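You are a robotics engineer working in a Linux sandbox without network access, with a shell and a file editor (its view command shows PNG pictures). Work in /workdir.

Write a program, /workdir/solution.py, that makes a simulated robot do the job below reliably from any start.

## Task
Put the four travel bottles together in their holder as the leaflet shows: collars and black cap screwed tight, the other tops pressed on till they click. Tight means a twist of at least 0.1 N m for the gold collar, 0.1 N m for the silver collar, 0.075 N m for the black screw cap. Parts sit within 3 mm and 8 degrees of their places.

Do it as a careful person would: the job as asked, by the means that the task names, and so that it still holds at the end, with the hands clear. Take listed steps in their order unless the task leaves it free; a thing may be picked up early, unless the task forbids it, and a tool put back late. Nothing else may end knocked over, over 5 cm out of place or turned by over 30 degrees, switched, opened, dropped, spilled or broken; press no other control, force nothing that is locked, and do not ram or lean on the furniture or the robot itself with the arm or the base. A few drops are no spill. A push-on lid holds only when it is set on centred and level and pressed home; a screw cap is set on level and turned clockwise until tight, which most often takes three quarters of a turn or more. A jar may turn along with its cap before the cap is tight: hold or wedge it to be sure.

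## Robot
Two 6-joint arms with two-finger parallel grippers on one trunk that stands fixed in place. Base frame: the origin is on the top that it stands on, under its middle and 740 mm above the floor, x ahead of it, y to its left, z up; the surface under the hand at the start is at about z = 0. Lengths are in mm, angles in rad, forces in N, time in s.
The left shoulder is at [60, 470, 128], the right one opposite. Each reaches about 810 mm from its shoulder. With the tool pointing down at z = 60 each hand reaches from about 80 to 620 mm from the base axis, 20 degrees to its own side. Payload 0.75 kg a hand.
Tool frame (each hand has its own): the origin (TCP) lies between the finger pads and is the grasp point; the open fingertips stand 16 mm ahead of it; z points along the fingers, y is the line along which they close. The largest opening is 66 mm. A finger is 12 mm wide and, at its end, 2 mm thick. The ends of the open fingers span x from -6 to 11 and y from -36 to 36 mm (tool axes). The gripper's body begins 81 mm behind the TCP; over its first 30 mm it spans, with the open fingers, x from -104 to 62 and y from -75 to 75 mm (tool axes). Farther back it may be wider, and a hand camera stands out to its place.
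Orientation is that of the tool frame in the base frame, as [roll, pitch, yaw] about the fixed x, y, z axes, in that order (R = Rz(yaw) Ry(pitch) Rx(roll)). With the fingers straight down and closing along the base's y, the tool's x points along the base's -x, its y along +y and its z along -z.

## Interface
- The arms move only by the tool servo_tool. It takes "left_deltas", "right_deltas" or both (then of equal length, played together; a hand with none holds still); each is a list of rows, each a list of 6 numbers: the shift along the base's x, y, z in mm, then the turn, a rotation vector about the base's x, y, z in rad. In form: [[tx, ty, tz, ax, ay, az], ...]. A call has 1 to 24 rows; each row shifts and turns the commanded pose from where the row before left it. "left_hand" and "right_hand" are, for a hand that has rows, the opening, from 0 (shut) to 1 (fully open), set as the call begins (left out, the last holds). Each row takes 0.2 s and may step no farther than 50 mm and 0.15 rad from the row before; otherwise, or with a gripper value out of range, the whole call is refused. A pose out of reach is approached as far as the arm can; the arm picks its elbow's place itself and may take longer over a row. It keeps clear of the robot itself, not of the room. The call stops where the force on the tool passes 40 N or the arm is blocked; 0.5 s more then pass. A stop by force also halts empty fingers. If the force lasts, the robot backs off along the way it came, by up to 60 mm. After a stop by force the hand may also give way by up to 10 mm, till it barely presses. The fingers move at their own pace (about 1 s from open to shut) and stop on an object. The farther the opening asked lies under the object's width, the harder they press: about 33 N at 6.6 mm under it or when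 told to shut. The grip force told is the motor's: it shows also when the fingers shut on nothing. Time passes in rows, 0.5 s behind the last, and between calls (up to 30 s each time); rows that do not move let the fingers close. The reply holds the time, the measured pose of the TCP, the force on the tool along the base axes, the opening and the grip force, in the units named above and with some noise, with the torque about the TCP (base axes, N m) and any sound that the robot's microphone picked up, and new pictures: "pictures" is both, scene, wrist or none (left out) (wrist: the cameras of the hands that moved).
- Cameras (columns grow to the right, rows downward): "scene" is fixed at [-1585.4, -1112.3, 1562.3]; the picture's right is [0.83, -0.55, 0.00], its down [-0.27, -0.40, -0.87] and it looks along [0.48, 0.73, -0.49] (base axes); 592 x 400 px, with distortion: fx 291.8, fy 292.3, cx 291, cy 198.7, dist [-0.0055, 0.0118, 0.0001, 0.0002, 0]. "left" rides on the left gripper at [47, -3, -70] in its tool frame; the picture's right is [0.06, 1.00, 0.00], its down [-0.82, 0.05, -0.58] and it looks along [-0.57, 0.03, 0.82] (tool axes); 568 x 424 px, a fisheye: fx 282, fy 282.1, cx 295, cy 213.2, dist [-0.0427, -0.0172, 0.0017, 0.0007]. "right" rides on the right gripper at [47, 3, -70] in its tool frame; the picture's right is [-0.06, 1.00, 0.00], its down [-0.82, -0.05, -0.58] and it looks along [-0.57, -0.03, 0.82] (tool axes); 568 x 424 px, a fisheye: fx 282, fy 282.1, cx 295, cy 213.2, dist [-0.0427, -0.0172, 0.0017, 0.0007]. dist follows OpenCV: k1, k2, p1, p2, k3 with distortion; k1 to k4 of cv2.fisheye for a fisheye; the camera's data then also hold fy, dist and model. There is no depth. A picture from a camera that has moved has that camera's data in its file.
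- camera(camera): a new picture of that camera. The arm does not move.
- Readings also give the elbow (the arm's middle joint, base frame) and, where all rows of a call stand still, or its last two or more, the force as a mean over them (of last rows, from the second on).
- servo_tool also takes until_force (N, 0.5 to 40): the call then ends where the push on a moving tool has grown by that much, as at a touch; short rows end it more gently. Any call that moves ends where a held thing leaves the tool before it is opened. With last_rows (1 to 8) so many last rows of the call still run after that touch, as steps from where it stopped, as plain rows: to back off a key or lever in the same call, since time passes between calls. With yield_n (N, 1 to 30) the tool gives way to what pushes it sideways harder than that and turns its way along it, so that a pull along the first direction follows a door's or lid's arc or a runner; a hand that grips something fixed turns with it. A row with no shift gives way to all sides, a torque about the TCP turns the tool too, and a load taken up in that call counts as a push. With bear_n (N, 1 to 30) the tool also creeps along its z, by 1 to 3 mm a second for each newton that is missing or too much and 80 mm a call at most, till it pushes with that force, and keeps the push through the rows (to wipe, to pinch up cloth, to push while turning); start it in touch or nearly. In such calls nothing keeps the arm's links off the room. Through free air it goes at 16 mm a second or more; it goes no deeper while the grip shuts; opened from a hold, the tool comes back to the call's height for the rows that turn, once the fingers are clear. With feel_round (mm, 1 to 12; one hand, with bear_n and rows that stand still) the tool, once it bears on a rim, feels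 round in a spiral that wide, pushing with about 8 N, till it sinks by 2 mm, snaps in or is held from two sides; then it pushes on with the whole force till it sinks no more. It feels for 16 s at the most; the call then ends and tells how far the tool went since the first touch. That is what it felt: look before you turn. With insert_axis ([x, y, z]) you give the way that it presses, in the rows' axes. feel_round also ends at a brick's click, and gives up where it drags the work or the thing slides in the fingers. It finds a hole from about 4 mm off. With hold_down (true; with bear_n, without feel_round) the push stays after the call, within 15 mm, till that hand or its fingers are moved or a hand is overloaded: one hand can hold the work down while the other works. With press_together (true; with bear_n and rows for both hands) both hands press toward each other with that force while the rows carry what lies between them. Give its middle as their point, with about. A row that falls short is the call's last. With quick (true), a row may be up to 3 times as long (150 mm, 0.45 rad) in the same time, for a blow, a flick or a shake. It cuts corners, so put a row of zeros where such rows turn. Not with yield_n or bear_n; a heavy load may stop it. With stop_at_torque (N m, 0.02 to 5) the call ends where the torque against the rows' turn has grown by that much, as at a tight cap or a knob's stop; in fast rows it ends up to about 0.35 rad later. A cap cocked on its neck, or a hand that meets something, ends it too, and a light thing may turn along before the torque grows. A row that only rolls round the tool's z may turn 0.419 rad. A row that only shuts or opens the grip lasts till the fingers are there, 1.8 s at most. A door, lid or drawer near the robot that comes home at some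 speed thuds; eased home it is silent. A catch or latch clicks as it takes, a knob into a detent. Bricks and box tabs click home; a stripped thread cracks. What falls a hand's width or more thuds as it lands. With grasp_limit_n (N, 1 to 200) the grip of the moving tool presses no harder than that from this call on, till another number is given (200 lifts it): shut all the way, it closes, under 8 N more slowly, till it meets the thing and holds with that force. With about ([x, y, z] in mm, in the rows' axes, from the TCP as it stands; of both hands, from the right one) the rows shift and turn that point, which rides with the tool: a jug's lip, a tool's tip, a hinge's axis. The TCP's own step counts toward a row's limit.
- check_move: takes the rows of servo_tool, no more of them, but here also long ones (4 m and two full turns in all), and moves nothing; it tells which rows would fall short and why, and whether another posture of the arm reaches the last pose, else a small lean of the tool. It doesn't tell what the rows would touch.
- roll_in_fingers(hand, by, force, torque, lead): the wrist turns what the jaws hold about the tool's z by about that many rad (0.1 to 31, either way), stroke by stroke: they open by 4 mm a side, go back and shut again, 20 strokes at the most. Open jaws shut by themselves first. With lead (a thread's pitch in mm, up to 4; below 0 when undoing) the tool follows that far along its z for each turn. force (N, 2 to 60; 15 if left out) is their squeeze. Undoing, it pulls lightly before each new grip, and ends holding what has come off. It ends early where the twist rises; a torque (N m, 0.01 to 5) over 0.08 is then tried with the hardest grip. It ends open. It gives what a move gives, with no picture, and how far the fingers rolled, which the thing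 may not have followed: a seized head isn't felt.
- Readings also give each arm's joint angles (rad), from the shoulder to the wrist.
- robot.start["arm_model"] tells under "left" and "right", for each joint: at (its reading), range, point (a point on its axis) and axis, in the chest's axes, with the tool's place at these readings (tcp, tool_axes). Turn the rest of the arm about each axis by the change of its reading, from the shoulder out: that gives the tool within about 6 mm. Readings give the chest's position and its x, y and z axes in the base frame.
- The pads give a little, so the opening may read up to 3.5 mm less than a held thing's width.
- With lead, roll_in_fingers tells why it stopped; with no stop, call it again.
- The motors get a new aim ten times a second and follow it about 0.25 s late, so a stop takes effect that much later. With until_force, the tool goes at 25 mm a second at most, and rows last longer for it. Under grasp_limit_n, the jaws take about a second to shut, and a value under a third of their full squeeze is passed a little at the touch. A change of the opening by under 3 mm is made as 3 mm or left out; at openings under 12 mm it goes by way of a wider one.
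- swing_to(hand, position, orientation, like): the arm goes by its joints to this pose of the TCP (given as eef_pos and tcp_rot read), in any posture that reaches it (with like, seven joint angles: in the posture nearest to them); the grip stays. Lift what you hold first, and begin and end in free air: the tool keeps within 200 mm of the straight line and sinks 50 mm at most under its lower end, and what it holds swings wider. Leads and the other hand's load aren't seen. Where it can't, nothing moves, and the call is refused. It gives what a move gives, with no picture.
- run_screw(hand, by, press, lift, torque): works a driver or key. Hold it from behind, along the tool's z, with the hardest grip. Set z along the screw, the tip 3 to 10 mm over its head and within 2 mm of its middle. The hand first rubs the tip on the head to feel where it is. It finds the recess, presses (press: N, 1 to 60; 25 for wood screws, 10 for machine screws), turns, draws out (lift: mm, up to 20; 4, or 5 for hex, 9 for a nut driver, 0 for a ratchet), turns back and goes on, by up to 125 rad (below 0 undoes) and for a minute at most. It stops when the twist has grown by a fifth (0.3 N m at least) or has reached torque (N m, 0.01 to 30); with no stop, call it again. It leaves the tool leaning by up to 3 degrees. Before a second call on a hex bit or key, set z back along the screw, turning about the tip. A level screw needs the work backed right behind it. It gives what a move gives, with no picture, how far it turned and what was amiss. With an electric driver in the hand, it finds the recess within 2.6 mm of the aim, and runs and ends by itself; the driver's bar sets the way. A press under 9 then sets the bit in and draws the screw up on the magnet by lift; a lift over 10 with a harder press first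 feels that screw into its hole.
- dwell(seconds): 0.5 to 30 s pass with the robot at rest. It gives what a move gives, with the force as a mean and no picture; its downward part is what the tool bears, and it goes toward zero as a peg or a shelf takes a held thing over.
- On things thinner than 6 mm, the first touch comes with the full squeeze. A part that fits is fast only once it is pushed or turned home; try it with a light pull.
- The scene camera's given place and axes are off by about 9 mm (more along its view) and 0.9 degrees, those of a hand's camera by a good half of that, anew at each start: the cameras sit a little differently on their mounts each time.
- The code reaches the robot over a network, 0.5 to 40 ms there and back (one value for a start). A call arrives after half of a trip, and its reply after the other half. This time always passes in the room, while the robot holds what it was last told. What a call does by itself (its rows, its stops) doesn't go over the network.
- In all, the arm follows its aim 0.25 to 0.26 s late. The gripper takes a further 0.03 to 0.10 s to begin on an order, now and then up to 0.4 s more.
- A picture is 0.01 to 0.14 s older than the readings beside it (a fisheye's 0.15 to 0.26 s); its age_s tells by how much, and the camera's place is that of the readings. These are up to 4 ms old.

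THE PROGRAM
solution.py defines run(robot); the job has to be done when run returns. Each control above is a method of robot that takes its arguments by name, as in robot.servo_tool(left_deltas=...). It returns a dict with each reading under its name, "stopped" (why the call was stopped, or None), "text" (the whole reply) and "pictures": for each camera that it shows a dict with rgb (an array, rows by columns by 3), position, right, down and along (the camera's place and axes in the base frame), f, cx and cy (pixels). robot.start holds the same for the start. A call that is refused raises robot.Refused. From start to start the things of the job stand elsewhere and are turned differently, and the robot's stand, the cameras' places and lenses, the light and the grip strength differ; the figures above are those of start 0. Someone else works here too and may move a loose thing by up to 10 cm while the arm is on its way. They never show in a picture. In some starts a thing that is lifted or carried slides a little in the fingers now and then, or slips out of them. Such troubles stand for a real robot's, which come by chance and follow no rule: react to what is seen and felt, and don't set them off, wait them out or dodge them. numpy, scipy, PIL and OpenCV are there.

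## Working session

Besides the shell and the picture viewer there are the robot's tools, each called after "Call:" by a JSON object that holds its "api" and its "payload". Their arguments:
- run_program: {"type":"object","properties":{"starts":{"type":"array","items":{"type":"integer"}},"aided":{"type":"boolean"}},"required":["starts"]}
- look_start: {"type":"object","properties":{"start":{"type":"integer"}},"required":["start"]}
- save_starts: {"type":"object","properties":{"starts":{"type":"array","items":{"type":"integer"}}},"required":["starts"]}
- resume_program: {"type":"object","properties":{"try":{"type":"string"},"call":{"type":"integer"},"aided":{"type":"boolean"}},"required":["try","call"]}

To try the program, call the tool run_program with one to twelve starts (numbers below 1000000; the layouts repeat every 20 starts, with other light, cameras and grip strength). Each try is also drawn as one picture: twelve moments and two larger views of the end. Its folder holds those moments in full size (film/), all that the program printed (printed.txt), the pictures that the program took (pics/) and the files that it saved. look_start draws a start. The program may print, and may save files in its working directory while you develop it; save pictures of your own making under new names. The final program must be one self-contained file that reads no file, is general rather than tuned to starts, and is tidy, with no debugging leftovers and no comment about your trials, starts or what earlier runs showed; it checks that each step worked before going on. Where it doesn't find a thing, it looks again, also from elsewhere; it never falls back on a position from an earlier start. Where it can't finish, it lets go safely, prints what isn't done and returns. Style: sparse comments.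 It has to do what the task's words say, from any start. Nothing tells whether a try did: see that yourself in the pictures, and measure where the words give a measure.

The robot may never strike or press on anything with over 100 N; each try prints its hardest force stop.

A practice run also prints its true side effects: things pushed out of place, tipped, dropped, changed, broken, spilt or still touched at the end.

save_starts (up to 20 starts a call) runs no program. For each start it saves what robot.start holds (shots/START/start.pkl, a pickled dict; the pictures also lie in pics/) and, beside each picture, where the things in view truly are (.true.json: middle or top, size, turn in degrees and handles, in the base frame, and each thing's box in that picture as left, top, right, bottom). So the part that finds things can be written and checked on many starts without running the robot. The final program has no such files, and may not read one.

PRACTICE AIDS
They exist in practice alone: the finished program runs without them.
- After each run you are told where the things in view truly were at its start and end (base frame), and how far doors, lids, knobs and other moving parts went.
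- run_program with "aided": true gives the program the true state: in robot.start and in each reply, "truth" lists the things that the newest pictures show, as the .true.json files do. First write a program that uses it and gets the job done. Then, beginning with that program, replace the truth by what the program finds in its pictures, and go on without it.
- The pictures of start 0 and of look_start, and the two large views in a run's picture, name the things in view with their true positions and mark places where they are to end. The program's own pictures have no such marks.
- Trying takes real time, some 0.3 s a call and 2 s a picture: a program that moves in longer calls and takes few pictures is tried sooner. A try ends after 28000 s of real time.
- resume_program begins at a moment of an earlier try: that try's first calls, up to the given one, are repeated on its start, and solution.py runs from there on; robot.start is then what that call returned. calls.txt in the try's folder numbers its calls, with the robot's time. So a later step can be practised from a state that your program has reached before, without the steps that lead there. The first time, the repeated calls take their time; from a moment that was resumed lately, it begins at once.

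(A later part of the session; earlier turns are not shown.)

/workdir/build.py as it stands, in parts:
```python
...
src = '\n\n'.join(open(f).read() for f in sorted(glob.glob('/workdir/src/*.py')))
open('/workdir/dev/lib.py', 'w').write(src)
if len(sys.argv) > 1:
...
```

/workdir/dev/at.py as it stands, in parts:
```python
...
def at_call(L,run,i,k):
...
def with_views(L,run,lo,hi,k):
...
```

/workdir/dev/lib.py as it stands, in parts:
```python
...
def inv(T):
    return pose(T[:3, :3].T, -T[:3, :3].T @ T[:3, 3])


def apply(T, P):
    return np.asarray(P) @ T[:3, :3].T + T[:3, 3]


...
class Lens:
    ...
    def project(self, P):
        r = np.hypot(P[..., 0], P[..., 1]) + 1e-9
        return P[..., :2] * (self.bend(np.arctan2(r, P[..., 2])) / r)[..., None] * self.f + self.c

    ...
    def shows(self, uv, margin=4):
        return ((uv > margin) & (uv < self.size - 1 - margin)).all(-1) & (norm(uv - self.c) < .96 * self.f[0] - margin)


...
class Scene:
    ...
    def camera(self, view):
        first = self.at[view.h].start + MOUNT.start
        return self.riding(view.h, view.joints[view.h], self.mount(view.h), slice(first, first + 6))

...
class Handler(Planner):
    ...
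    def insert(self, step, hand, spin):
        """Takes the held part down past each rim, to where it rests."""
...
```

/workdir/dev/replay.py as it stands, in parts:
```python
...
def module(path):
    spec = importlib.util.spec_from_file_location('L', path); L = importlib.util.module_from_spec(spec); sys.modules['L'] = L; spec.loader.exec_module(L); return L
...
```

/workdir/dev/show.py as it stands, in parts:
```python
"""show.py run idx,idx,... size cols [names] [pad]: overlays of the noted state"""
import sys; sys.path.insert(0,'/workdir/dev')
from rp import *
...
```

```bash
cd /workdir; for s in 256 260 261 263 264 262 266 268 269; do echo "== $s"; sed -n '/spray head take\|INJECT/,$p' runs/038_start$s/out.txt | cut -c1-190; done
```

```text
== 256
[155 281s] spray head take right 0 [209 -504 z-0 tilt0] (215 -497 z0 yaw103 tilt0)
[162 299s]     unseen ['spray pump'] ['(290 -41 z20 yaw-45 tilt0)']
[163 300s]     unseen ['spray pump'] ['(290 -41 z20 yaw-45 tilt0)']
   TEXT 167 heard: snap
[167 306s]   press True F[-1  2 15] M[ 0.13 -0.11  0.  ] op 13.3 29N
[170 310s]     unseen ['spray pump'] ['(290 -40 z20 yaw-46 tilt0)']
[170 310s]   left FAST [0.1 0.2 0.2] (290 -40 z98 yaw165 tilt4) (290 -40 z8 yaw-90 tilt0)
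[170 310s]   end? [-1.    0.02]
[171 313s]   end: [ 1.   -0.02]
[171 313s] blue cap take right 60 [199 -275 z17 tilt90] (200 -271 z0 yaw180 tilt90)
[179 332s]     unseen ['spray bottle', 'gold collar', 'spray pump'] ['(290 -40 z8 yaw-90 tilt0)', '(290 -40 z73 yaw-27 tilt0)', '(290 -40 z20 yaw-46 tilt0)']
[180 333s]     unseen ['spray bottle', 'spray pump'] ['(290 -40 z8 yaw-90 tilt0)', '(290 -40 z20 yaw-46 tilt0)']
[182 336s]     unseen ['spray head', 'spray pump'] ['(290 -40 z98 yaw165 tilt4)', '(290 -40 z20 yaw-46 tilt0)']
[184 339s]   press False F[0 7 4] M[-0.07  0.06 -0.08] op 32.6 30N
[187 343s]     unseen ['spray bottle', 'gold collar', 'spray head', 'spray pump', 'blue cap'] ['(290 -40 z8 yaw-90 tilt0)', '(290 -40 z73 yaw-27 tilt0)', '(290 -40 z98 yaw165 tilt4)', '(290 
[188 348s]     unseen ['gold collar', 'spray head', 'spray pump'] ['(290 -40 z73 yaw-27 tilt0)', '(290 -40 z98 yaw165 tilt4)', '(290 -40 z20 yaw-46 tilt0)']
[188 348s]   left  [0.  0.2 2. ] (289 -40 z77 yaw143 tilt0) (290 -40 z8 yaw-90 tilt0)
[188 348s] blue cap click [293 -46 z77 tilt0] (289 -40 z77 yaw143 tilt0)
[189 350s]     unseen ['gold collar', 'spray head', 'spray pump', 'blue cap'] ['(290 -40 z73 yaw-27 tilt0)', '(290 -40 z98 yaw165 tilt4)', '(290 -40 z20 yaw-46 tilt0)', '(289 -40 z77 yaw143 
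[190 352s]     unseen ['gold collar', 'spray head', 'spray pump', 'blue cap'] ['(290 -40 z73 yaw-27 tilt0)', '(290 -40 z98 yaw165 tilt4)', '(290 -40 z20 yaw-46 tilt0)', '(289 -40 z77 yaw143 
   TEXT 194 heard: snap
[194 357s]   press True F[ 0  4 17] M[ 0.02  0.02 -0.03] op 6.5 0N
[196 360s]     unseen ['gold collar', 'spray head', 'spray pump', 'blue cap'] ['(290 -40 z73 yaw-27 tilt0)', '(290 -40 z98 yaw165 tilt4)', '(290 -40 z20 yaw-46 tilt0)', '(290 -40 z75 yaw144 
[196 360s]   left FAST [0. 0. 0.] (290 -40 z75 yaw144 tilt0) (290 -40 z8 yaw-90 tilt0)
[196 360s] ALL DONE
cpu 23.758932894
== 260
[170 308s] spray head take right 0 [125 -50 z-0 tilt0] (127 -56 z0 yaw-122 tilt0)
[176 324s]     unseen ['spray pump'] ['(291 10 z20 yaw-64 tilt0)']
[176 324s] INJECT miss
[177 325s]     unseen ['spray pump'] ['(291 10 z20 yaw-64 tilt0)']
[184 334s]   press False F[ 5 11 18] M[-0.09  0.   -0.02] op 12.9 33N
[186 336s]    along? 0.69 62 (290 9 z22 yaw180 tilt1)
[186 336s]    along? 0.70 60 (290 9 z22 yaw180 tilt1)
[186 336s]    along? 0.60 42 (290 9 z22 yaw180 tilt1)
[191 344s]     unseen ['spray pump', 'spray head'] ['(290 10 z20 yaw-65 tilt0)', '(293 15 z97 yaw-42 tilt53)']
[191 344s]   left FAST [ 0. -0.  0.] (293 15 z97 yaw-42 tilt53) (290 10 z8 yaw180 tilt0)
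[191 344s]   end? [-0.93  0.37]
[192 348s]   end: [ 0.93 -0.37]
[192 348s] blue cap take right 52 [404 -421 z17 tilt90] (403 -427 z-5 yaw68 tilt90)
[200 371s]     unseen ['spray bottle', 'spray head', 'spray pump'] ['(290 10 z8 yaw180 tilt0)', '(293 15 z97 yaw-42 tilt53)', '(290 10 z20 yaw-65 tilt0)']
[201 373s]     unseen ['spray head', 'spray pump'] ['(293 15 z97 yaw-42 tilt53)', '(290 10 z20 yaw-65 tilt0)']
[203 375s]     unseen ['spray head', 'spray pump'] ['(293 14 z97 yaw-42 tilt53)', '(290 9 z20 yaw-65 tilt1)']
[208 381s]   press False F[4 5 4] M[-0.13  0.06  0.03] op 32.3 33N
[211 386s]     unseen ['spray head', 'spray pump'] ['(293 15 z98 yaw-41 tilt49)', '(290 9 z20 yaw-65 tilt1)']
[211 386s]   left  [ 0.1 -0.1  1.9] (291 11 z76 yaw-46 tilt1) (291 10 z8 yaw180 tilt0)
[211 386s] blue cap click [289 17 z77 tilt1] (291 11 z76 yaw-46 tilt1)
[212 391s]     unseen ['gold collar', 'spray head', 'spray pump', 'blue cap'] ['(291 10 z73 yaw-140 tilt0)', '(293 15 z98 yaw-41 tilt49)', '(290 9 z20 yaw-65 tilt1)', '(291 11 z76 yaw-46 til
[213 392s]     unseen ['gold collar', 'spray head', 'spray pump', 'blue cap'] ['(291 10 z73 yaw-140 tilt0)', '(293 15 z98 yaw-41 tilt49)', '(290 9 z20 yaw-65 tilt1)', '(291 11 z76 yaw-46 til
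   TEXT 218 heard: snap
[218 399s]   press True F[ 1  1 23] M[-0.14  0.04 -0.01] op 5.1 0N
[220 401s]     unseen ['gold collar', 'spray head', 'spray pump'] ['(291 10 z73 yaw-140 tilt0)', '(293 15 z97 yaw-41 tilt45)', '(290 9 z20 yaw-65 tilt1)']
[220 401s]   left FAST [ 0.  -0.   0.5] (291 10 z75 yaw-45 tilt0) (291 10 z8 yaw180 tilt0)
[220 401s] ALL DONE
cpu 23.563420689
== 261
[152 287s] spray head take right 0 [64 -132 z0 tilt0] (65 -132 z0 yaw-83 tilt0)
[166 319s]   set down [165 95 z0 tilt0] (164 97 z0 yaw-84 tilt0)
[166 319s] spray head take left 0 [165 95 z0 tilt0] (164 97 z0 yaw-84 tilt0)
[168 329s]     unseen ['spray bottle', 'gold collar', 'spray pump'] ['(290 160 z8 yaw0 tilt0)', '(290 160 z73 yaw104 tilt0)', '(290 160 z20 yaw0 tilt0)']
[169 331s]     unseen ['spray bottle', 'gold collar', 'spray pump'] ['(290 160 z8 yaw0 tilt0)', '(290 160 z73 yaw104 tilt0)', '(290 160 z20 yaw0 tilt0)']
[173 339s]     unseen ['spray pump'] ['(290 160 z20 yaw0 tilt0)']
[173 339s] INJECT miss
[174 340s]     unseen ['spray pump'] ['(290 160 z20 yaw0 tilt0)']
[181 350s]   press False F[-1  0 28] M[-0.19  0.06 -0.05] op 13.0 34N
[183 352s]    along? 0.49 61 (290 160 z8 yaw0 tilt0)
[183 352s]    along? 0.89 46 (290 160 z8 yaw0 tilt0)
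[183 352s]    along? 0.93 41 (290 160 z8 yaw0 tilt0)
[191 365s]   set down [165 94 z0 tilt0] (164 96 z0 yaw-90 tilt0)
[191 365s] spray head take left 0 [165 94 z0 tilt0] (164 96 z0 yaw-90 tilt0)
[192 367s]     unseen ['spray bottle', 'gold collar', 'spray pump'] ['(290 160 z8 yaw0 tilt0)', '(290 160 z73 yaw104 tilt0)', '(290 160 z20 yaw0 tilt0)']
[193 369s]     unseen ['spray bottle', 'gold collar', 'spray pump'] ['(290 160 z8 yaw0 tilt0)', '(290 160 z73 yaw104 tilt0)', '(290 160 z20 yaw0 tilt0)']
[197 377s]     unseen ['spray pump'] ['(290 160 z20 yaw0 tilt0)']
[198 378s]     unseen ['spray pump'] ['(290 160 z20 yaw0 tilt0)']
   TEXT 203 heard: snap
[203 385s]   press True F[ 2 -6 22] M[-0.01  0.07  0.02] op 13.0 33N
[206 389s]     unseen ['spray pump'] ['(290 159 z20 yaw1 tilt0)']
[206 389s]   left FAST [-0.  -0.1  0.2] (290 159 z99 yaw-64 tilt1) (290 160 z8 yaw1 tilt0)
[206 389s]   end? [ 0.22 -0.98]
[207 392s]   end: [-0.21  0.98]
[207 392s] blue cap take left -60 [360 51 z16 tilt90] (359 56 z0 yaw-77 tilt90)
[208 395s]     unseen ['spray bottle', 'gold collar', 'spray head', 'spray pump'] ['(290 160 z8 yaw1 tilt0)', '(290 160 z73 yaw105 tilt0)', '(290 159 z99 yaw-64 tilt1)', '(290 159 z20 yaw1 t
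[209 397s]     unseen ['spray bottle', 'gold collar', 'spray head', 'spray pump'] ['(290 160 z8 yaw1 tilt0)', '(290 160 z73 yaw105 tilt0)', '(290 159 z99 yaw-64 tilt1)', '(290 159 z20 yaw1 t
[214 410s]     unseen ['spray head', 'spray pump', 'blue cap'] ['(290 159 z99 yaw-64 tilt1)', '(290 159 z20 yaw1 tilt0)', '(289 159 z131 yaw-152 tilt1)']
[214 410s]     in hand off [2.3 0.  5.5] 0deg [291 155 z131 tilt0] (289 159 z131 yaw-152 tilt1)
[215 411s]     unseen ['spray head', 'spray pump', 'blue cap'] ['(290 159 z99 yaw-64 tilt1)', '(290 159 z20 yaw1 tilt0)', '(289 159 z117 yaw-153 tilt0)']
[215 411s]     in hand off [2.3 0.  5.5] 0deg [292 156 z117 tilt0] (289 159 z117 yaw-153 tilt0)
[218 415s]     unseen ['spray head', 'spray pump', 'blue cap'] ['(290 159 z99 yaw-64 tilt1)', '(290 159 z20 yaw1 tilt0)', '(289 161 z91 yaw-152 tilt1)']
[218 415s]     in hand off [2.2 0.  5.5] 0deg [291 158 z92 tilt0] (289 161 z91 yaw-152 tilt1)
[221 419s]   press False F[-1  0  3] M[ 0.15  0.05 -0.05] op 32.1 33N
[224 423s]     unseen ['gold collar', 'spray head', 'spray pump'] ['(290 160 z73 yaw105 tilt0)', '(290 159 z99 yaw-64 tilt1)', '(290 159 z20 yaw1 tilt0)']
[224 423s]   left  [-0.  -0.   2.1] (290 160 z77 yaw-152 tilt0) (290 160 z8 yaw1 tilt0)
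[224 423s] blue cap click [292 157 z77 tilt0] (290 160 z77 yaw-152 tilt0)
[225 428s]     unseen ['gold collar', 'spray head', 'spray pump', 'blue cap'] ['(290 160 z73 yaw105 tilt0)', '(290 159 z99 yaw-64 tilt1)', '(290 159 z20 yaw1 tilt0)', '(290 160 z77 yaw-152 t
[226 429s]     unseen ['gold collar', 'spray head', 'spray pump', 'blue cap'] ['(290 160 z73 yaw105 tilt0)', '(290 159 z99 yaw-64 tilt1)', '(290 159 z20 yaw1 tilt0)', '(290 160 z77 yaw-152 t
   TEXT 230 heard: snap
[230 434s]   press True F[ 1 -3 21] M[0.08 0.17 0.1 ] op 5.7 1N
[232 437s]     unseen ['gold collar', 'spray head', 'spray pump', 'blue cap'] ['(290 160 z73 yaw105 tilt0)', '(290 159 z99 yaw-64 tilt0)', '(290 159 z20 yaw1 tilt0)', '(290 160 z75 yaw-152 t
[232 437s]   left FAST [0. 0. 0.] (290 160 z75 yaw-152 tilt0) (290 160 z8 yaw1 tilt0)
[232 437s] ALL DONE
cpu 29.594554134
== 263
[174 315s] spray head take left 15 [435 -22 z-0 tilt0] (439 -22 z0 yaw18 tilt0)
[175 320s]     unseen ['spray bottle', 'gold collar', 'spray pump'] ['(290 160 z8 yaw0 tilt0)', '(290 160 z73 yaw77 tilt0)', '(290 160 z20 yaw-163 tilt0)']
[176 321s]     unseen ['spray bottle', 'gold collar', 'spray pump'] ['(290 160 z8 yaw0 tilt0)', '(290 160 z73 yaw77 tilt0)', '(290 160 z20 yaw-163 tilt0)']
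[187 340s]   set down [164 6 z0 tilt0] (168 6 z0 yaw-17 tilt0)
[187 340s] spray head take left 0 [164 6 z0 tilt0] (168 6 z0 yaw-17 tilt0)
[188 343s]     unseen ['spray bottle', 'gold collar', 'spray pump'] ['(290 160 z8 yaw0 tilt0)', '(290 160 z73 yaw77 tilt0)', '(290 160 z20 yaw-163 tilt0)']
[189 345s]     unseen ['spray bottle', 'gold collar', 'spray pump'] ['(290 160 z8 yaw0 tilt0)', '(290 160 z73 yaw77 tilt0)', '(290 160 z20 yaw-163 tilt0)']
[194 354s]     unseen ['spray pump'] ['(290 160 z20 yaw-163 tilt0)']
[195 356s]     unseen ['spray pump'] ['(290 160 z20 yaw-163 tilt0)']
   TEXT 202 heard: snap
[203 366s]   press False F[ 3 -2 20] M[-0.19  0.01 -0.01] op 13.0 26N
[205 368s]    along? 0.99 41 (290 160 z20 yaw0 tilt1)
[205 368s]    along? 0.98 40 (290 160 z20 yaw0 tilt1)
[205 368s]    along? 0.91 39 (290 160 z20 yaw0 tilt1)
[210 374s]     unseen ['spray pump'] ['(290 160 z20 yaw-164 tilt0)']
[210 374s]   left FAST [ 0.1  0.1 -0.3] (290 161 z98 yaw7 tilt5) (290 160 z8 yaw0 tilt0)
[210 374s]   end? [-0.98 -0.2 ]
[212 382s]   end: [-0.98 -0.19]
[212 382s] blue cap take right 52 [236 -188 z17 tilt90] (240 -188 z0 yaw11 tilt90)
[221 405s]     unseen ['spray bottle', 'spray pump'] ['(290 160 z8 yaw0 tilt0)', '(290 160 z20 yaw-164 tilt0)']
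[222 406s]     unseen ['spray pump'] ['(290 160 z20 yaw-164 tilt0)']
[226 411s]     unseen ['spray head', 'spray pump'] ['(290 161 z98 yaw7 tilt5)', '(290 160 z20 yaw-164 tilt0)']
[233 420s]   press False F[1 2 4] M[-0.16  0.09  0.09] op 32.9 26N
[236 424s]     unseen ['gold collar', 'spray head', 'spray pump'] ['(290 160 z73 yaw77 tilt0)', '(290 160 z98 yaw7 tilt5)', '(290 160 z20 yaw-163 tilt0)']
[236 424s]   left  [-0.1 -0.2  1.9] (290 160 z77 yaw-77 tilt0) (290 160 z8 yaw0 tilt0)
[236 424s] blue cap click [285 160 z77 tilt1] (290 160 z77 yaw-77 tilt0)
[238 432s]     unseen ['gold collar', 'spray head', 'spray pump', 'blue cap'] ['(290 160 z73 yaw77 tilt0)', '(290 160 z98 yaw7 tilt5)', '(290 160 z20 yaw-163 tilt0)', '(290 160 z77 yaw-77 ti
[239 434s]     unseen ['gold collar', 'spray head', 'spray pump', 'blue cap'] ['(290 160 z73 yaw77 tilt0)', '(290 160 z98 yaw7 tilt5)', '(290 160 z20 yaw-163 tilt0)', '(290 160 z77 yaw-77 ti
   TEXT 243 heard: snap
[243 439s]   press True F[ 3 -2 20] M[ 0.02 -0.09  0.05] op 5.8 0N
[245 441s]     unseen ['gold collar', 'spray head', 'spray pump', 'blue cap'] ['(290 160 z73 yaw77 tilt0)', '(290 160 z98 yaw7 tilt5)', '(290 160 z20 yaw-163 tilt0)', '(290 160 z75 yaw-76 ti
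[245 441s]   left FAST [0. 0. 0.] (290 160 z75 yaw-76 tilt0) (290 160 z8 yaw0 tilt0)
[245 441s] ALL DONE
cpu 26.938041134
== 264
[152 273s] INJECT flip
[152 273s] TROUBLE Lost('no way to grip it') F[ 1  0 -5] M[-0.02 -0.15 -0.11] op 65.9 0N
[155 286s]   found spray head 0.83 [530 -215 z-0 tilt0] (528 -217 z0 yaw150 tilt0)
[155 286s] spray head take right 0 [530 -215 z-0 tilt0] (528 -217 z0 yaw150 tilt0)
[170 318s]   set down [165 34 z0 tilt0] (165 32 z0 yaw119 tilt0)
[170 318s] spray head take left 0 [165 34 z0 tilt0] (165 32 z0 yaw119 tilt0)
[172 327s]     unseen ['spray bottle', 'gold collar', 'spray pump'] ['(291 160 z8 yaw90 tilt0)', '(291 160 z73 yaw-117 tilt0)', '(291 160 z20 yaw-173 tilt0)']
[173 329s]     unseen ['spray bottle', 'gold collar', 'spray pump'] ['(291 160 z8 yaw90 tilt0)', '(291 160 z73 yaw-117 tilt0)', '(291 160 z20 yaw-173 tilt0)']
[177 337s]     unseen ['spray pump'] ['(291 160 z20 yaw-173 tilt0)']
[178 338s]     unseen ['spray pump'] ['(291 160 z20 yaw-173 tilt0)']
   TEXT 183 heard: snap
[183 345s]   press True F[ 4 -1 20] M[-0.28 -0.14 -0.03] op 12.9 33N
[186 349s]     unseen ['spray pump'] ['(290 160 z20 yaw-173 tilt0)']
[186 349s]   left FAST [ 0.   0.1 -0.2] (291 160 z99 yaw153 tilt2) (290 160 z8 yaw91 tilt0)
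[186 349s]   end? [-0.82  0.58]
[187 352s]   end: [-0.82  0.58]
[187 352s] blue cap take left -60 [451 -87 z17 tilt90] (450 -90 z0 yaw-35 tilt90)
[195 370s]     unseen ['spray head', 'spray pump'] ['(291 160 z99 yaw153 tilt2)', '(290 160 z20 yaw-173 tilt0)']
[195 370s]     in hand off [-3.6  0.5  3.3] 15deg [284 161 z127 tilt16] (292 162 z130 yaw37 tilt1)
[196 373s]     unseen ['spray bottle', 'gold collar', 'spray head', 'spray pump'] ['(290 160 z8 yaw91 tilt0)', '(290 160 z73 yaw-117 tilt0)', '(291 160 z99 yaw153 tilt2)', '(290 160 z20 yaw-
[196 373s]     in hand off [-3.7  0.6  3.5] 15deg [289 163 z115 tilt1] (295 163 z117 yaw40 tilt14)
[199 377s]     unseen ['spray bottle', 'gold collar', 'spray head', 'spray pump'] ['(290 160 z8 yaw90 tilt0)', '(290 160 z73 yaw-118 tilt0)', '(290 160 z97 yaw154 tilt10)', '(290 160 z20 yaw
[199 377s]     in hand off [-6.9  0.6 -6.7] 16deg [297 170 z96 tilt1] (295 164 z92 yaw39 tilt15)
[202 381s]    peck 12 (0, 0) z 12.6 F[ 1 -2 14] M[-0.03  0.25  0.11] op 30.8 33N (286 158 z86 yaw40 tilt5) (290 160 z8 yaw89 tilt1)
[203 382s]     unseen ['spray bottle', 'gold collar', 'spray head', 'spray pump'] ['(290 160 z8 yaw89 tilt0)', '(290 160 z73 yaw-119 tilt0)', '(290 160 z97 yaw152 tilt7)', '(291 160 z20 yaw-
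[203 382s]     in hand off [-3.8  0.5 -6.3] 17deg [286 161 z92 tilt1] (287 157 z90 yaw40 tilt5)
[206 386s]    peck 12 (0, 0) z 13.3 F[ 4 -4 14] M[0.04 0.33 0.09] op 30.8 33N (290 159 z87 yaw40 tilt3) (290 161 z8 yaw89 tilt1)
[207 387s]     unseen ['spray bottle', 'gold collar', 'spray head', 'spray pump'] ['(290 160 z8 yaw89 tilt0)', '(290 160 z73 yaw-118 tilt0)', '(290 160 z98 yaw153 tilt7)', '(291 160 z20 yaw-
[207 387s]     in hand off [-3.6  0.3 -6.2] 16deg [289 162 z90 tilt1] (291 159 z89 yaw40 tilt3)
[210 390s]   press False F[0 0 7] M[ 0.22  0.2  -0.01] op 30.8 34N
[213 394s]     unseen ['spray bottle', 'gold collar', 'spray head', 'spray pump'] ['(290 159 z8 yaw90 tilt0)', '(290 159 z73 yaw-118 tilt0)', '(290 159 z98 yaw153 tilt6)', '(291 160 z20 yaw-
[213 394s]   left  [ 0.  -0.   2.2] (291 160 z77 yaw40 tilt0) (290 159 z8 yaw90 tilt0)
[213 394s] blue cap click [290 162 z77 tilt0] (291 160 z77 yaw40 tilt0)
[214 399s]     unseen ['gold collar', 'spray head', 'spray pump', 'blue cap'] ['(290 159 z73 yaw-118 tilt0)', '(290 159 z98 yaw153 tilt6)', '(291 160 z20 yaw-174 tilt0)', '(291 160 z77 yaw40
[215 400s]     unseen ['gold collar', 'spray head', 'spray pump', 'blue cap'] ['(290 159 z73 yaw-118 tilt0)', '(290 159 z98 yaw153 tilt6)', '(291 160 z20 yaw-174 tilt0)', '(291 160 z77 yaw40
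   TEXT 219 heard: snap
[219 405s]   press True F[ 3 -4 19] M[0.13 0.04 0.13] op 7.2 1N
[221 408s]     unseen ['gold collar', 'spray head', 'spray pump', 'blue cap'] ['(290 159 z73 yaw-118 tilt0)', '(290 159 z98 yaw153 tilt6)', '(291 160 z20 yaw-174 tilt0)', '(290 159 z75 yaw41
[221 408s]   left FAST [-0. -0.  0.] (290 159 z75 yaw41 tilt0) (290 159 z8 yaw90 tilt0)
[221 408s] ALL DONE
cpu 29.518022579
== 262
[167 313s] spray head take right 15 [261 -337 z-0 tilt0] (265 -333 z0 yaw-33 tilt0)
[182 349s]   set down [122 66 z0 tilt0] (125 69 z0 yaw133 tilt0)
[182 349s] spray head take left 0 [122 66 z0 tilt0] (125 69 z0 yaw133 tilt0)
[185 361s]     unseen ['spray pump'] ['(240 110 z20 yaw44 tilt0)']
[186 363s]     unseen ['spray bottle', 'gold collar', 'spray pump'] ['(240 110 z8 yaw-179 tilt0)', '(240 110 z73 yaw171 tilt0)', '(240 110 z20 yaw44 tilt0)']
[190 373s]     unseen ['spray pump'] ['(240 110 z20 yaw44 tilt0)']
[191 374s]     unseen ['spray pump'] ['(240 110 z20 yaw44 tilt0)']
   TEXT 195 heard: snap
[195 380s]   press True F[ 0 -1 15] M[-0.12 -0.18  0.03] op 13.2 31N
[198 384s]     unseen ['spray pump'] ['(240 110 z20 yaw44 tilt0)']
[198 384s]   left FAST [-0.1  0.2  0.2] (240 110 z99 yaw178 tilt0) (240 109 z8 yaw-179 tilt0)
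[198 384s]   end? [-0.54  0.84]
   MOVED 200 blue cap [176.0, -305.0, 17.0] [198.0, -217.0, 17.0] -57.0 -84.0 90
[200 391s]     unseen ['blue cap'] ['(198 -217 z-7 yaw-84 tilt90)']
[200 391s] TROUBLE Lost('not where it was') F[1 2 4] M[-0.15  0.05  0.  ] op 66.0 0N
[202 395s]   found blue cap 0.71 [194 -219 z17 tilt90] (198 -217 z-7 yaw-84 tilt90)
[202 395s]   end? [-1.   -0.09]
[203 400s]   end: [0.99 0.11]
[203 400s] blue cap take right 90 [195 -220 z17 tilt90] (198 -217 z-7 yaw-84 tilt90)
[215 424s]   set down [344 -71 z17 tilt90] (346 -67 z-7 yaw-90 tilt90)
[215 424s] blue cap take right -60 [344 -71 z17 tilt90] (346 -67 z-7 yaw-90 tilt90)
[224 448s]     unseen ['spray head', 'spray pump', 'blue cap'] ['(240 110 z99 yaw178 tilt0)', '(240 110 z20 yaw44 tilt0)', '(241 109 z133 yaw-137 tilt1)']
[224 448s]     in hand off [-0.9 -0.  -2.7] 0deg [238 106 z134 tilt1] (241 109 z133 yaw-137 tilt1)
[225 449s]     unseen ['spray head', 'spray pump', 'blue cap'] ['(240 110 z99 yaw178 tilt0)', '(240 110 z20 yaw44 tilt0)', '(241 109 z117 yaw-136 tilt0)']
[225 449s]     in hand off [-0.9 -0.  -2.7] 0deg [238 106 z118 tilt1] (241 109 z117 yaw-136 tilt0)
[227 452s]     unseen ['spray head', 'spray pump', 'blue cap'] ['(240 110 z99 yaw178 tilt0)', '(240 110 z20 yaw44 tilt0)', '(241 110 z92 yaw-136 tilt0)']
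[227 452s]     in hand off [-0.9 -0.  -2.7] 0deg [238 107 z92 tilt1] (241 110 z92 yaw-136 tilt0)
[230 456s]   press False F[0 7 4] M[-0.16  0.   -0.08] op 31.8 31N
[233 460s]     unseen ['gold collar', 'spray head', 'spray pump'] ['(240 109 z73 yaw170 tilt0)', '(240 109 z99 yaw177 tilt0)', '(240 109 z20 yaw43 tilt0)']
[233 460s]   left  [-0.1  0.   2.2] (239 109 z77 yaw-136 tilt0) (240 109 z8 yaw180 tilt0)
[233 460s] blue cap click [238 106 z77 tilt1] (239 109 z77 yaw-136 tilt0)
[236 471s]     unseen ['gold collar', 'spray head', 'spray pump', 'blue cap'] ['(240 109 z73 yaw170 tilt0)', '(240 109 z99 yaw177 tilt0)', '(240 109 z20 yaw43 tilt0)', '(239 109 z77 yaw-136 
[237 473s]     unseen ['gold collar', 'spray head', 'spray pump', 'blue cap'] ['(240 109 z73 yaw170 tilt0)', '(240 109 z99 yaw177 tilt0)', '(240 109 z20 yaw43 tilt0)', '(239 109 z77 yaw-136 
   TEXT 241 heard: snap
[241 478s]   press True F[ 1  0 17] M[-0.05 -0.05  0.01] op 6.6 0N
[243 480s]     unseen ['gold collar', 'spray head', 'spray pump', 'blue cap'] ['(240 109 z73 yaw170 tilt0)', '(240 109 z99 yaw177 tilt0)', '(240 109 z20 yaw43 tilt0)', '(240 109 z75 yaw-136 
[243 480s]   left FAST [ 0. -0.  0.] (240 109 z75 yaw-136 tilt0) (240 109 z8 yaw180 tilt0)
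[243 480s] ALL DONE
cpu 32.919882077
== 266
[159 284s] spray head take right 0 [293 -100 z0 tilt0] (292 -94 z0 yaw-52 tilt0)
[161 293s]     unseen ['spray bottle', 'gold collar', 'spray pump'] ['(240 10 z8 yaw-90 tilt0)', '(240 10 z73 yaw56 tilt0)', '(240 10 z20 yaw-43 tilt0)']
[162 294s]     unseen ['spray bottle', 'gold collar', 'spray pump'] ['(240 10 z8 yaw-90 tilt0)', '(240 10 z73 yaw56 tilt0)', '(240 10 z20 yaw-43 tilt0)']
[166 305s]     unseen ['spray pump'] ['(240 10 z20 yaw-43 tilt0)']
[167 306s]     unseen ['spray pump'] ['(240 10 z20 yaw-43 tilt0)']
   TEXT 172 heard: snap
[172 313s]   press True F[ 3 10 18] M[-0.11 -0.06  0.02] op 13.3 30N
[175 317s]     unseen ['spray pump'] ['(240 9 z20 yaw-44 tilt0)']
[175 317s]   left FAST [0.2 0.1 0.8] (240 10 z99 yaw-145 tilt4) (240 10 z8 yaw-90 tilt0)
[175 317s]   end? [-0.76  0.65]
[176 322s]   end: [ 0.76 -0.65]
[176 322s] blue cap take right -60 [167 -220 z17 tilt90] (167 -215 z0 yaw140 tilt90)
[184 345s]     unseen ['spray bottle', 'spray head', 'spray pump', 'blue cap'] ['(240 10 z8 yaw-90 tilt0)', '(240 10 z99 yaw-145 tilt4)', '(240 9 z20 yaw-44 tilt0)', '(240 9 z132 yaw-34 tilt
[184 345s]     in hand off [2.5 0.  4.2] 0deg [242 5 z132 tilt0] (240 9 z132 yaw-34 tilt1)
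[185 347s]     unseen ['spray head', 'spray pump', 'blue cap'] ['(240 10 z99 yaw-145 tilt4)', '(240 9 z20 yaw-44 tilt0)', '(240 9 z118 yaw-33 tilt1)']
[185 347s]     in hand off [2.5 0.  4.2] 0deg [243 5 z118 tilt0] (240 9 z118 yaw-33 tilt1)
[188 351s]     unseen ['spray head', 'spray pump', 'blue cap'] ['(240 10 z99 yaw-145 tilt4)', '(240 9 z20 yaw-44 tilt0)', '(239 9 z92 yaw-34 tilt1)']
[188 351s]     in hand off [2.5 0.  4.3] 0deg [241 5 z93 tilt0] (239 9 z92 yaw-34 tilt1)
[190 353s]   press False F[-4 -5  4] M[-0.07 -0.03 -0.03] op 32.2 30N
[193 357s]     unseen ['gold collar', 'spray head', 'spray pump', 'blue cap'] ['(240 9 z73 yaw56 tilt0)', '(239 9 z99 yaw-144 tilt4)', '(240 9 z20 yaw-43 tilt0)', '(239 9 z77 yaw-33 tilt0)']
[194 362s]     unseen ['gold collar', 'spray head', 'spray pump'] ['(240 9 z73 yaw56 tilt0)', '(239 9 z99 yaw-144 tilt4)', '(240 9 z20 yaw-43 tilt0)']
[194 362s]   left  [-0.1 -0.1  1.5] (239 9 z77 yaw-33 tilt0) (240 9 z8 yaw-90 tilt0)
[194 362s] blue cap click [241 4 z76 tilt0] (239 9 z77 yaw-33 tilt0)
[195 364s]     unseen ['gold collar', 'spray head', 'spray pump', 'blue cap'] ['(240 9 z73 yaw56 tilt0)', '(239 9 z99 yaw-144 tilt4)', '(240 9 z20 yaw-43 tilt0)', '(239 9 z77 yaw-33 tilt0)']
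[196 366s]     unseen ['gold collar', 'spray head', 'spray pump', 'blue cap'] ['(240 9 z73 yaw56 tilt0)', '(239 9 z99 yaw-144 tilt4)', '(240 9 z20 yaw-43 tilt0)', '(239 9 z77 yaw-33 tilt0)']
   TEXT 200 heard: snap
[200 371s]   press True F[-2  0 17] M[ 0.16 -0.32 -0.02] op 5.9 0N
[202 373s]     unseen ['gold collar', 'spray head', 'spray pump', 'blue cap'] ['(240 9 z73 yaw56 tilt0)', '(240 9 z99 yaw-145 tilt3)', '(240 9 z20 yaw-43 tilt0)', '(240 9 z75 yaw-32 tilt0)']
[202 373s]   left FAST [-0.  0.  0.] (240 9 z75 yaw-32 tilt0) (240 9 z8 yaw-90 tilt0)
[202 373s] ALL DONE
cpu 24.165360843000002
== 268
[156 288s] spray head take right 0 [219 -125 z-0 tilt0] (220 -126 z0 yaw-124 tilt0)
[169 316s]   set down [165 -11 z0 tilt0] (166 -12 z0 yaw-124 tilt0)
[169 316s] spray head take left 0 [165 -11 z0 tilt0] (166 -12 z0 yaw-124 tilt0)
[171 326s]     unseen ['spray bottle', 'gold collar', 'spray pump'] ['(290 60 z8 yaw-90 tilt0)', '(290 60 z73 yaw171 tilt0)', '(290 60 z20 yaw-130 tilt0)']
[172 327s]     unseen ['spray bottle', 'gold collar', 'spray pump'] ['(290 60 z8 yaw-90 tilt0)', '(290 60 z73 yaw171 tilt0)', '(290 60 z20 yaw-130 tilt0)']
[176 335s]     unseen ['spray pump'] ['(290 60 z20 yaw-130 tilt0)']
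[177 337s]     unseen ['spray pump'] ['(290 60 z20 yaw-130 tilt0)']
   TEXT 182 heard: snap
[182 343s]   press True F[ 3 -5 22] M[ 0.07 -0.06 -0.02] op 13.2 33N
[185 347s]     unseen ['spray pump'] ['(290 60 z20 yaw-130 tilt0)']
[185 347s]   left FAST [ 0.1 -0.   0.3] (290 60 z99 yaw-108 tilt0) (290 60 z8 yaw-90 tilt0)
[185 347s]   end? [-0.98 -0.2 ]
[187 354s]   end: [-0.98 -0.2 ]
[187 354s] blue cap take right 52 [257 -253 z17 tilt90] (259 -253 z0 yaw12 tilt90)
[197 378s]     unseen ['spray bottle', 'spray pump'] ['(290 60 z8 yaw-90 tilt0)', '(290 60 z20 yaw-130 tilt0)']
[198 379s]     unseen ['spray pump'] ['(290 60 z20 yaw-130 tilt0)']
[201 384s]     unseen ['spray head', 'spray pump'] ['(290 60 z99 yaw-108 tilt0)', '(290 60 z20 yaw-130 tilt0)']
[204 387s]   press False F[4 6 4] M[-0.12  0.05  0.07] op 32.9 32N
[207 391s]     unseen ['spray head', 'spray pump'] ['(290 60 z99 yaw-108 tilt0)', '(290 60 z20 yaw-130 tilt0)']
[207 391s]   left  [0.2 0.  1.8] (291 60 z77 yaw-45 tilt0) (291 60 z8 yaw-90 tilt0)
[207 391s] blue cap click [290 60 z77 tilt1] (291 60 z77 yaw-45 tilt0)
[209 401s]     unseen ['gold collar', 'spray head', 'spray pump', 'blue cap'] ['(291 60 z73 yaw171 tilt0)', '(290 60 z99 yaw-108 tilt0)', '(290 60 z20 yaw-130 tilt0)', '(291 60 z77 yaw-45 ti
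[210 402s]     unseen ['gold collar', 'spray head', 'spray pump', 'blue cap'] ['(291 60 z73 yaw171 tilt0)', '(290 60 z99 yaw-108 tilt0)', '(290 60 z20 yaw-130 tilt0)', '(291 60 z77 yaw-45 ti
   TEXT 214 heard: snap
[214 407s]   press True F[-1  4 18] M[-0.08 -0.03  0.  ] op 6.5 0N
[216 410s]     unseen ['gold collar', 'spray head', 'spray pump'] ['(291 60 z73 yaw171 tilt0)', '(290 60 z99 yaw-108 tilt0)', '(290 60 z20 yaw-130 tilt0)']
[216 410s]   left FAST [-0.  -0.1  0.6] (291 60 z75 yaw-45 tilt0) (291 60 z8 yaw-90 tilt0)
[216 410s] ALL DONE
cpu 25.23628759
== 269
[169 305s] spray head take right 0 [103 -184 z0 tilt0] (107 -185 z0 yaw35 tilt0)
[183 337s]   set down [165 4 z0 tilt0] (170 2 z0 yaw20 tilt0)
[183 337s] spray head take left 0 [165 4 z0 tilt0] (170 2 z0 yaw20 tilt0)
[185 347s]     unseen ['spray bottle', 'gold collar', 'spray pump'] ['(290 160 z8 yaw-90 tilt0)', '(290 160 z73 yaw-54 tilt0)', '(290 160 z20 yaw60 tilt0)']
[186 348s]     unseen ['spray bottle', 'gold collar', 'spray pump'] ['(290 160 z8 yaw-90 tilt0)', '(290 160 z73 yaw-54 tilt0)', '(290 160 z20 yaw60 tilt0)']
[192 360s]     unseen ['spray pump'] ['(290 160 z20 yaw60 tilt0)']
   TEXT 197 heard: snap
[197 366s]   press True F[ 3 -3 15] M[-0.04  0.08 -0.06] op 13.3 29N
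[200 370s]     unseen ['spray pump'] ['(290 161 z20 yaw59 tilt0)']
[200 370s]   left FAST [ 0.1  0.  -0.2] (290 160 z99 yaw50 tilt2) (290 160 z8 yaw-90 tilt0)
[200 370s]   end? [-0.59 -0.8 ]
[201 374s]   end: [0.6 0.8]
[201 374s] blue cap take left -52 [364 55 z17 tilt90] (369 51 z0 yaw-127 tilt90)
[202 376s]     unseen ['spray bottle', 'gold collar', 'spray head', 'spray pump'] ['(290 160 z8 yaw-90 tilt0)', '(290 160 z73 yaw-54 tilt0)', '(290 160 z99 yaw50 tilt2)', '(290 161 z20 yaw59
[203 378s]     unseen ['spray bottle', 'gold collar', 'spray head', 'spray pump'] ['(290 160 z8 yaw-90 tilt0)', '(290 160 z73 yaw-54 tilt0)', '(290 160 z99 yaw50 tilt2)', '(290 161 z20 yaw59
[208 390s]     unseen ['gold collar', 'spray head', 'spray pump'] ['(290 160 z73 yaw-54 tilt0)', '(290 160 z99 yaw50 tilt2)', '(290 161 z20 yaw59 tilt0)']
[208 390s]     in hand off [-0.6 -0.1 -0.6] 5deg [286 164 z130 tilt5] (291 160 z130 yaw-120 tilt0)
[209 392s]     unseen ['spray bottle', 'gold collar', 'spray head', 'spray pump'] ['(290 160 z8 yaw-90 tilt0)', '(290 160 z73 yaw-54 tilt0)', '(290 160 z99 yaw50 tilt2)', '(290 161 z20 yaw59
[209 392s]     in hand off [-0.6 -0.1 -0.5] 5deg [285 161 z115 tilt0] (290 158 z114 yaw-120 tilt5)
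[212 396s]     unseen ['spray bottle', 'gold collar', 'spray head', 'spray pump'] ['(290 160 z8 yaw-90 tilt0)', '(290 160 z73 yaw-54 tilt0)', '(290 160 z99 yaw50 tilt2)', '(290 161 z20 yaw59
[212 396s]     in hand off [-0.7 -0.1 -0.4] 5deg [286 161 z92 tilt1] (290 158 z91 yaw-120 tilt5)
[218 402s]   press False F[ 0 -2  5] M[0.1  0.14 0.01] op 32.3 30N
[221 406s]     unseen ['spray bottle', 'gold collar', 'spray head', 'spray pump'] ['(289 160 z8 yaw-90 tilt0)', '(289 160 z73 yaw-54 tilt0)', '(289 160 z99 yaw50 tilt1)', '(289 160 z20 yaw59
[221 406s]   left  [-0.1  0.   2.1] (290 159 z77 yaw-120 tilt0) (289 160 z8 yaw-90 tilt0)
[221 406s] blue cap click [284 162 z77 tilt0] (290 159 z77 yaw-120 tilt0)
[222 410s]     unseen ['gold collar', 'spray head', 'spray pump', 'blue cap'] ['(289 160 z73 yaw-54 tilt0)', '(289 160 z99 yaw50 tilt1)', '(289 160 z20 yaw59 tilt0)', '(290 159 z77 yaw-120 t
[223 411s]     unseen ['gold collar', 'spray head', 'spray pump', 'blue cap'] ['(289 160 z73 yaw-54 tilt0)', '(289 160 z99 yaw50 tilt1)', '(289 160 z20 yaw59 tilt0)', '(290 159 z77 yaw-120 t
   TEXT 227 heard: snap
[227 416s]   press True F[ 2 -6 19] M[0.06 0.12 0.03] op 5.0 0N
[229 419s]     unseen ['gold collar', 'spray head', 'spray pump'] ['(289 160 z73 yaw-54 tilt0)', '(289 160 z99 yaw50 tilt1)', '(289 160 z20 yaw59 tilt0)']
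[229 419s]   left FAST [-0.2  1.  -1.2] (289 160 z75 yaw-119 tilt0) (289 160 z8 yaw-90 tilt0)
[229 419s] ALL DONE
cpu 26.407064348000002
```

```bash
cd /workdir && for s in 265 267; do echo "== $s"; sed -n '/spray head take\|INJECT/,$p' runs/038_start$s/out.txt | grep -v "^  \|^Trace" | cut -c1-170 | head -48; done
```

```text
== 265
[173 302s] spray head take right 0 [182 -142 z0 tilt0] (177 -143 z0 yaw-149 tilt0)
[189 332s]   set down [181 -71 z0 tilt0] (177 -71 z0 yaw-134 tilt0)
[189 332s] spray head take left 0 [181 -71 z0 tilt0] (177 -71 z0 yaw-134 tilt0)
[191 342s]     unseen ['spray bottle', 'gold collar', 'spray pump'] ['(291 60 z8 yaw-180 tilt0)', '(291 60 z73 yaw-83 tilt0)', '(290 60 z20 yaw-75 tilt0)']
[192 344s]     unseen ['spray bottle', 'gold collar', 'spray pump'] ['(291 60 z8 yaw-180 tilt0)', '(291 60 z73 yaw-83 tilt0)', '(290 60 z20 yaw-75 tilt0)']
[197 353s]     unseen ['spray pump'] ['(290 60 z20 yaw-75 tilt0)']
[197 353s] INJECT drop
[202 361s] TROUBLE Trouble('not in the fingers') F[ 0 -1 -5] M[-0.05 -0.13  0.04] op 0.0 22N
[227 432s] restock [] [366 -1 z7 tilt90] 0.94 (361 -2 z-2 yaw-76 tilt90)
[227 432s] spray head take left -90 [366 -1 z7 tilt90] (361 -2 z-2 yaw-76 tilt90)
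[229 446s]     unseen ['spray bottle', 'gold collar', 'spray pump'] ['(291 60 z8 yaw-180 tilt0)', '(291 60 z73 yaw-83 tilt0)', '(290 60 z20 yaw-75 tilt0)']
[230 448s]     unseen ['spray bottle', 'gold collar', 'spray pump'] ['(291 60 z8 yaw-180 tilt0)', '(291 60 z73 yaw-83 tilt0)', '(290 60 z20 yaw-75 tilt0)']
[240 468s]   set down [255 320 z7 tilt90] (252 318 z-2 yaw-45 tilt90)
[240 468s] spray head take left 52 [255 320 z7 tilt90] (252 318 z-2 yaw-45 tilt90)
[248 495s]     in hand off [-0.3  0.1  0.7] 1deg [294 60 z125 tilt1] (291 59 z125 yaw90 tilt180)
[249 496s]     in hand off [-0.2  0.1  0.7] 1deg [295 61 z111 tilt0] (293 60 z111 yaw91 tilt179)
[252 500s]   press False F[ 3 -6 15] M[-0.22  0.48 -0.15] op 13.1 29N
[255 505s]     unseen ['spray head'] ['(347 51 z-3 yaw-90 tilt90)']
[256 509s]     unseen ['spray pump', 'spray head'] ['(290 61 z20 yaw-75 tilt0)', '(347 51 z-3 yaw-89 tilt90)']
[256 509s] TROUBLE Lost('not where it was') F[  8 -11   1] M[ 0.13  0.1  -0.08] op 66.1 0N
[259 518s]   found spray head 0.77 [352 52 z7 tilt90] (347 51 z-3 yaw-89 tilt90)
[259 518s] spray head take left -60 [352 52 z7 tilt90] (347 51 z-3 yaw-89 tilt90)
[267 552s]     unseen ['spray bottle', 'spray pump', 'spray head'] ['(291 60 z8 yaw-180 tilt0)', '(290 61 z20 yaw-75 tilt0)', '(291 60 z123 yaw79 tilt180)']
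[267 552s]     in hand off [2.  0.  0.9] 1deg [295 62 z124 tilt0] (291 60 z123 yaw79 tilt180)
[268 553s]     unseen ['spray bottle', 'spray pump', 'spray head'] ['(291 60 z8 yaw-180 tilt0)', '(290 61 z20 yaw-75 tilt0)', '(290 61 z110 yaw79 tilt180)']
[268 553s]     in hand off [2.  0.  0.9] 1deg [295 62 z111 tilt0] (290 61 z110 yaw79 tilt180)
[271 557s]   press False F[ 0 -2 13] M[-0.39  0.23  0.13] op 13.3 29N
[274 562s]     unseen ['spray bottle', 'spray pump', 'spray head'] ['(291 60 z8 yaw180 tilt0)', '(290 61 z20 yaw-75 tilt0)', '(189 369 z0 yaw-26 tilt180)']
[275 566s]     unseen ['spray pump', 'spray head'] ['(290 61 z20 yaw-75 tilt0)', '(189 369 z0 yaw-26 tilt180)']
[275 566s] TROUBLE Lost('not where it was') F[ 2 -3  3] M[ 0.13  0.13 -0.06] op 65.9 0N
[284 628s]   found spray head 0.80 [191 371 z0 tilt0] (189 369 z0 yaw-26 tilt180)
[284 628s] spray head take left 0 [191 371 z0 tilt0] (189 369 z0 yaw-26 tilt180)
[291 655s]     in hand off [-1.  -0.  -2.4] 0deg [294 62 z128 tilt0] (290 61 z127 yaw-116 tilt179)
[292 657s]     unseen ['spray pump'] ['(290 61 z20 yaw-75 tilt0)']
[292 657s]     in hand off [-0.8 -0.  -2.7] 0deg [294 63 z112 tilt0] (290 62 z111 yaw-116 tilt179)
[301 668s]   press False F[ 4 -5 26] M[0.09 0.11 0.07] op 13.0 29N
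[303 670s]    along? 0.50 60 (290 60 z8 yaw180 tilt0)
[303 670s]    along? 0.56 55 (290 60 z8 yaw180 tilt0)
[303 670s]    along? 0.93 40 (290 60 z8 yaw180 tilt0)
[305 680s]     in hand off [-0.9  0.  -2.6] 3deg [256 319 z38 tilt176] (254 318 z24 yaw-11 tilt179)
[311 688s]   set down [256 317 z14 tilt179] (253 316 z0 yaw-12 tilt180)
[311 688s] silver collar take left 0 [309 245 z-0 tilt0] (306 243 z0 yaw-10 tilt0)
[323 714s]   set down [181 -72 z-0 tilt0] (176 -73 z0 yaw-83 tilt0)
[323 714s] TROUBLE Lost('no way to grip it') F[ 0 -3 -6] M[-0.08 -0.06 -0.11] op 66.1 0N
[325 722s]   found spray head 0.84 [256 317 z0 tilt0] (253 316 z0 yaw-12 tilt180)
[325 722s] spray head take left 0 [256 317 z0 tilt0] (253 316 z0 yaw-12 tilt180)
[336 744s]     in hand off [1.4 0.  1.5] 1deg [293 61 z126 tilt0] (290 60 z125 yaw-117 tilt180)
[337 745s]     unseen ['spray pump'] ['(290 61 z20 yaw-75 tilt0)']
== 267
[217 444s] spray head take right -15 [396 -303 z-0 tilt0] (392 -303 z0 yaw-63 tilt0)
[230 474s]   set down [164 20 z0 tilt0] (161 20 z0 yaw12 tilt0)
[230 474s] spray head take left 0 [164 20 z0 tilt0] (161 20 z0 yaw12 tilt0)
[232 484s]     unseen ['gold collar', 'spray pump'] ['(289 60 z73 yaw156 tilt0)', '(289 60 z20 yaw-55 tilt0)']
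[233 485s]     unseen ['gold collar', 'spray pump'] ['(289 60 z73 yaw156 tilt0)', '(289 60 z20 yaw-55 tilt0)']
[237 493s]     unseen ['spray pump'] ['(289 60 z20 yaw-55 tilt0)']
[237 493s] INJECT drop
[242 501s] TROUBLE Trouble('not in the fingers') F[-1  1 -6] M[-0.11  0.    0.  ] op 0.0 18N
[266 582s]   found spray head 0.75 [278 26 z34 tilt97] (274 25 z24 yaw143 tilt90)
[266 582s] restock [] [278 26 z34 tilt97] 0.75 (274 25 z24 yaw143 tilt90)
[266 582s] black screw cap take left ('ends', -1) [242 -43 z11 tilt90] (239 -43 z0 yaw84 tilt90)
[280 625s]   set down [179 7 z11 tilt90] (176 7 z-2 yaw90 tilt90)
[280 625s] red bulb take left 90 [243 102 z9 tilt90] (239 102 z-1 yaw158 tilt88)
[281 630s]     unseen ['dropper bottle'] ['(290 -5 z8 yaw1 tilt0)']
[282 631s]     unseen ['dropper bottle'] ['(290 -5 z8 yaw1 tilt0)']
[292 648s]   set down [178 111 z9 tilt90] (175 111 z-3 yaw-96 tilt88)
[292 648s] TROUBLE Lost('no way to grip it') F[ 1  1 -6] M[-0.12  0.03 -0.07] op 65.9 0N
[294 652s]   found spray head 0.84 [278 26 z33 tilt90] (274 25 z24 yaw143 tilt90)
[294 652s] TROUBLE Lost('no way to grip it') F[-6 13 -3] M[-0.11  0.    0.09] op 65.9 0N
[297 665s]   found spray head 0.78 [279 26 z31 tilt83] (274 25 z24 yaw143 tilt90)
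[297 665s] TROUBLE Lost('no way to grip it') F[ 2 -4  5] M[ 0.09  0.14 -0.08] op 65.9 0N
[300 686s]   found spray head 0.70 [278 26 z33 tilt90] (274 25 z24 yaw143 tilt90)
[300 686s] TROUBLE Lost('no way to grip it') F[ 2 -5  3] M[ 0.06  0.11 -0.09] op 65.9 0N
[303 707s]   found spray head 0.76 [278 26 z33 tilt90] (274 25 z24 yaw143 tilt90)
[303 707s] TROUBLE Lost('no way to grip it') F[  5 -13   0] M[ 0.12 -0.05  0.04] op 65.9 0N
[308 740s]   found spray head 0.80 [278 26 z33 tilt90] (274 25 z24 yaw143 tilt90)
[308 740s] TROUBLE Lost('no way to grip it') F[ 1 -1 -1] M[-0.05 -0.06  0.12] op 65.5 0N
[311 757s]   found spray head 0.71 [279 27 z32 tilt97] (274 25 z24 yaw143 tilt90)
[311 757s] TROUBLE Lost('no way to grip it') F[-4 -7  0] M[-0.15  0.02 -0.15] op 65.5 0N
[314 779s]   found spray head 0.71 [278 26 z33 tilt90] (274 25 z24 yaw143 tilt90)
[314 779s] TROUBLE Lost('no way to grip it') F[ -6 -11  -1] M[-0.11  0.07 -0.13] op 65.5 0N
[315 791s] FAILED spray head
<run_path>.Lost: no way to grip it
Stopped (no way to grip it). Not in place: spray head, blue cap
cpu 159.09279450100001
```

```bash
cd /workdir && cat dev/show.py | head -30; grep -n "spray head\|black screw cap" -A2 src/b_things.py; cat > /tmp/h1.py <<'E'
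import sys; sys.path.insert(0,'/workdir/dev')
from at import *
import numpy as np, cv2
L=module('/workdir/dev/lib.py')
run='038_start265'; tiles=[]
for i in list(range(173,176))+list(range(228,232))+list(range(240,244))+list(range(258,263))+list(range(283,288))+list(range(323,328)):
    job,V=with_views(L,run,i,i,2); p=job.parts['spray head']
    if p.T is None: 
        p=at_call(L,run,i+2,2).parts['spray head']
    if p.T is None or p.hand: continue
    for v in V:
        uv=v.lens.project(L.apply(L.inv(job.scene.camera(v)[0]),p.middle))
        if v.lens.shows(uv,45):
            x,y=uv.astype(int); im=v.rgb[y-45:y+45,x-45:x+45].astype(np.float32); im=im/(1 if im.max()<2 else 255)
            t=cv2.resize((np.clip(im,0,1)**.6*255).astype(np.uint8),(225,225),interpolation=cv2.INTER_CUBIC); cv2.putText(t,str(i),(3,15),0,.5,(255,0,0)); tiles.append(t)
tiles+= [tiles[0]*0]*(-len(tiles)%6)
cv2.imwrite('/tmp/t.png',np.vstack([np.hstack(tiles[k:k+6]) for k in range(0,len(tiles),6)])[...,::-1])
E
python /tmp/h1.py
```

```text
"""show.py run idx,idx,... size cols [names] [pad]: overlays of the noted state"""
import sys; sys.path.insert(0,'/workdir/dev')
from rp import *
ims=[]
for run,ids in zip(sys.argv[1].split('+'),sys.argv[2].split('+')):
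    sg,V,tr=load2(run); sc=sg.scene; byi={(v.idx,v.h):v for v in V}; LL=looks(run); B={b.name:b for b in sc.bodies}
    for i in map(int,ids.split(',')):
        L=[L for L in LL if L[0]==i]; v=[v for v in V if v.idx>=i][0]; i=v.idx; L=[L for L in LL if L[0]==i]
        if not L: ims.append(zoom(dict(rgb=v.rgb),(150,90,410,350),int(sys.argv[3])/260,.8,grid=0)); continue
        L=L[-1]; set_state(sc,L); names=(sys.argv[5] if len(sys.argv)>5 and sys.argv[5] else L[2]).split(',')
        ims.append(draw(sc,byi[L[0],L[1]],[B[n] for n in names if n in B],box=int(sys.argv[3]),pad=int(sys.argv[6]) if len(sys.argv)>6 else 25,gamma=.8))
tile(ims,'/tmp/o.png',int(sys.argv[4]))
56:    'black screw cap': Shape(turned('black', (0, 11), (29.2, 11), (30, 10.2)),
57-                             rims=[opening(ring(0, 7.7), -UP, 'silver')]),
58-    'silver collar': Shape(turned('silver', (0, 12), (12.8, 12), (14.3, 11.2), slop=.3),
--
60:    'spray head': Shape(turned('black', (0, 7), (13.3, 7), (13.9, 6.4))),
61-    'roller ball': Shape(turned('white', (0, 3.2), (1, 3.9), (8, 3.9), slop=.3),
62-                         turned('white', (8, 6.9), (16, 6.9), (19.7, 5.2), slop=.3),
```

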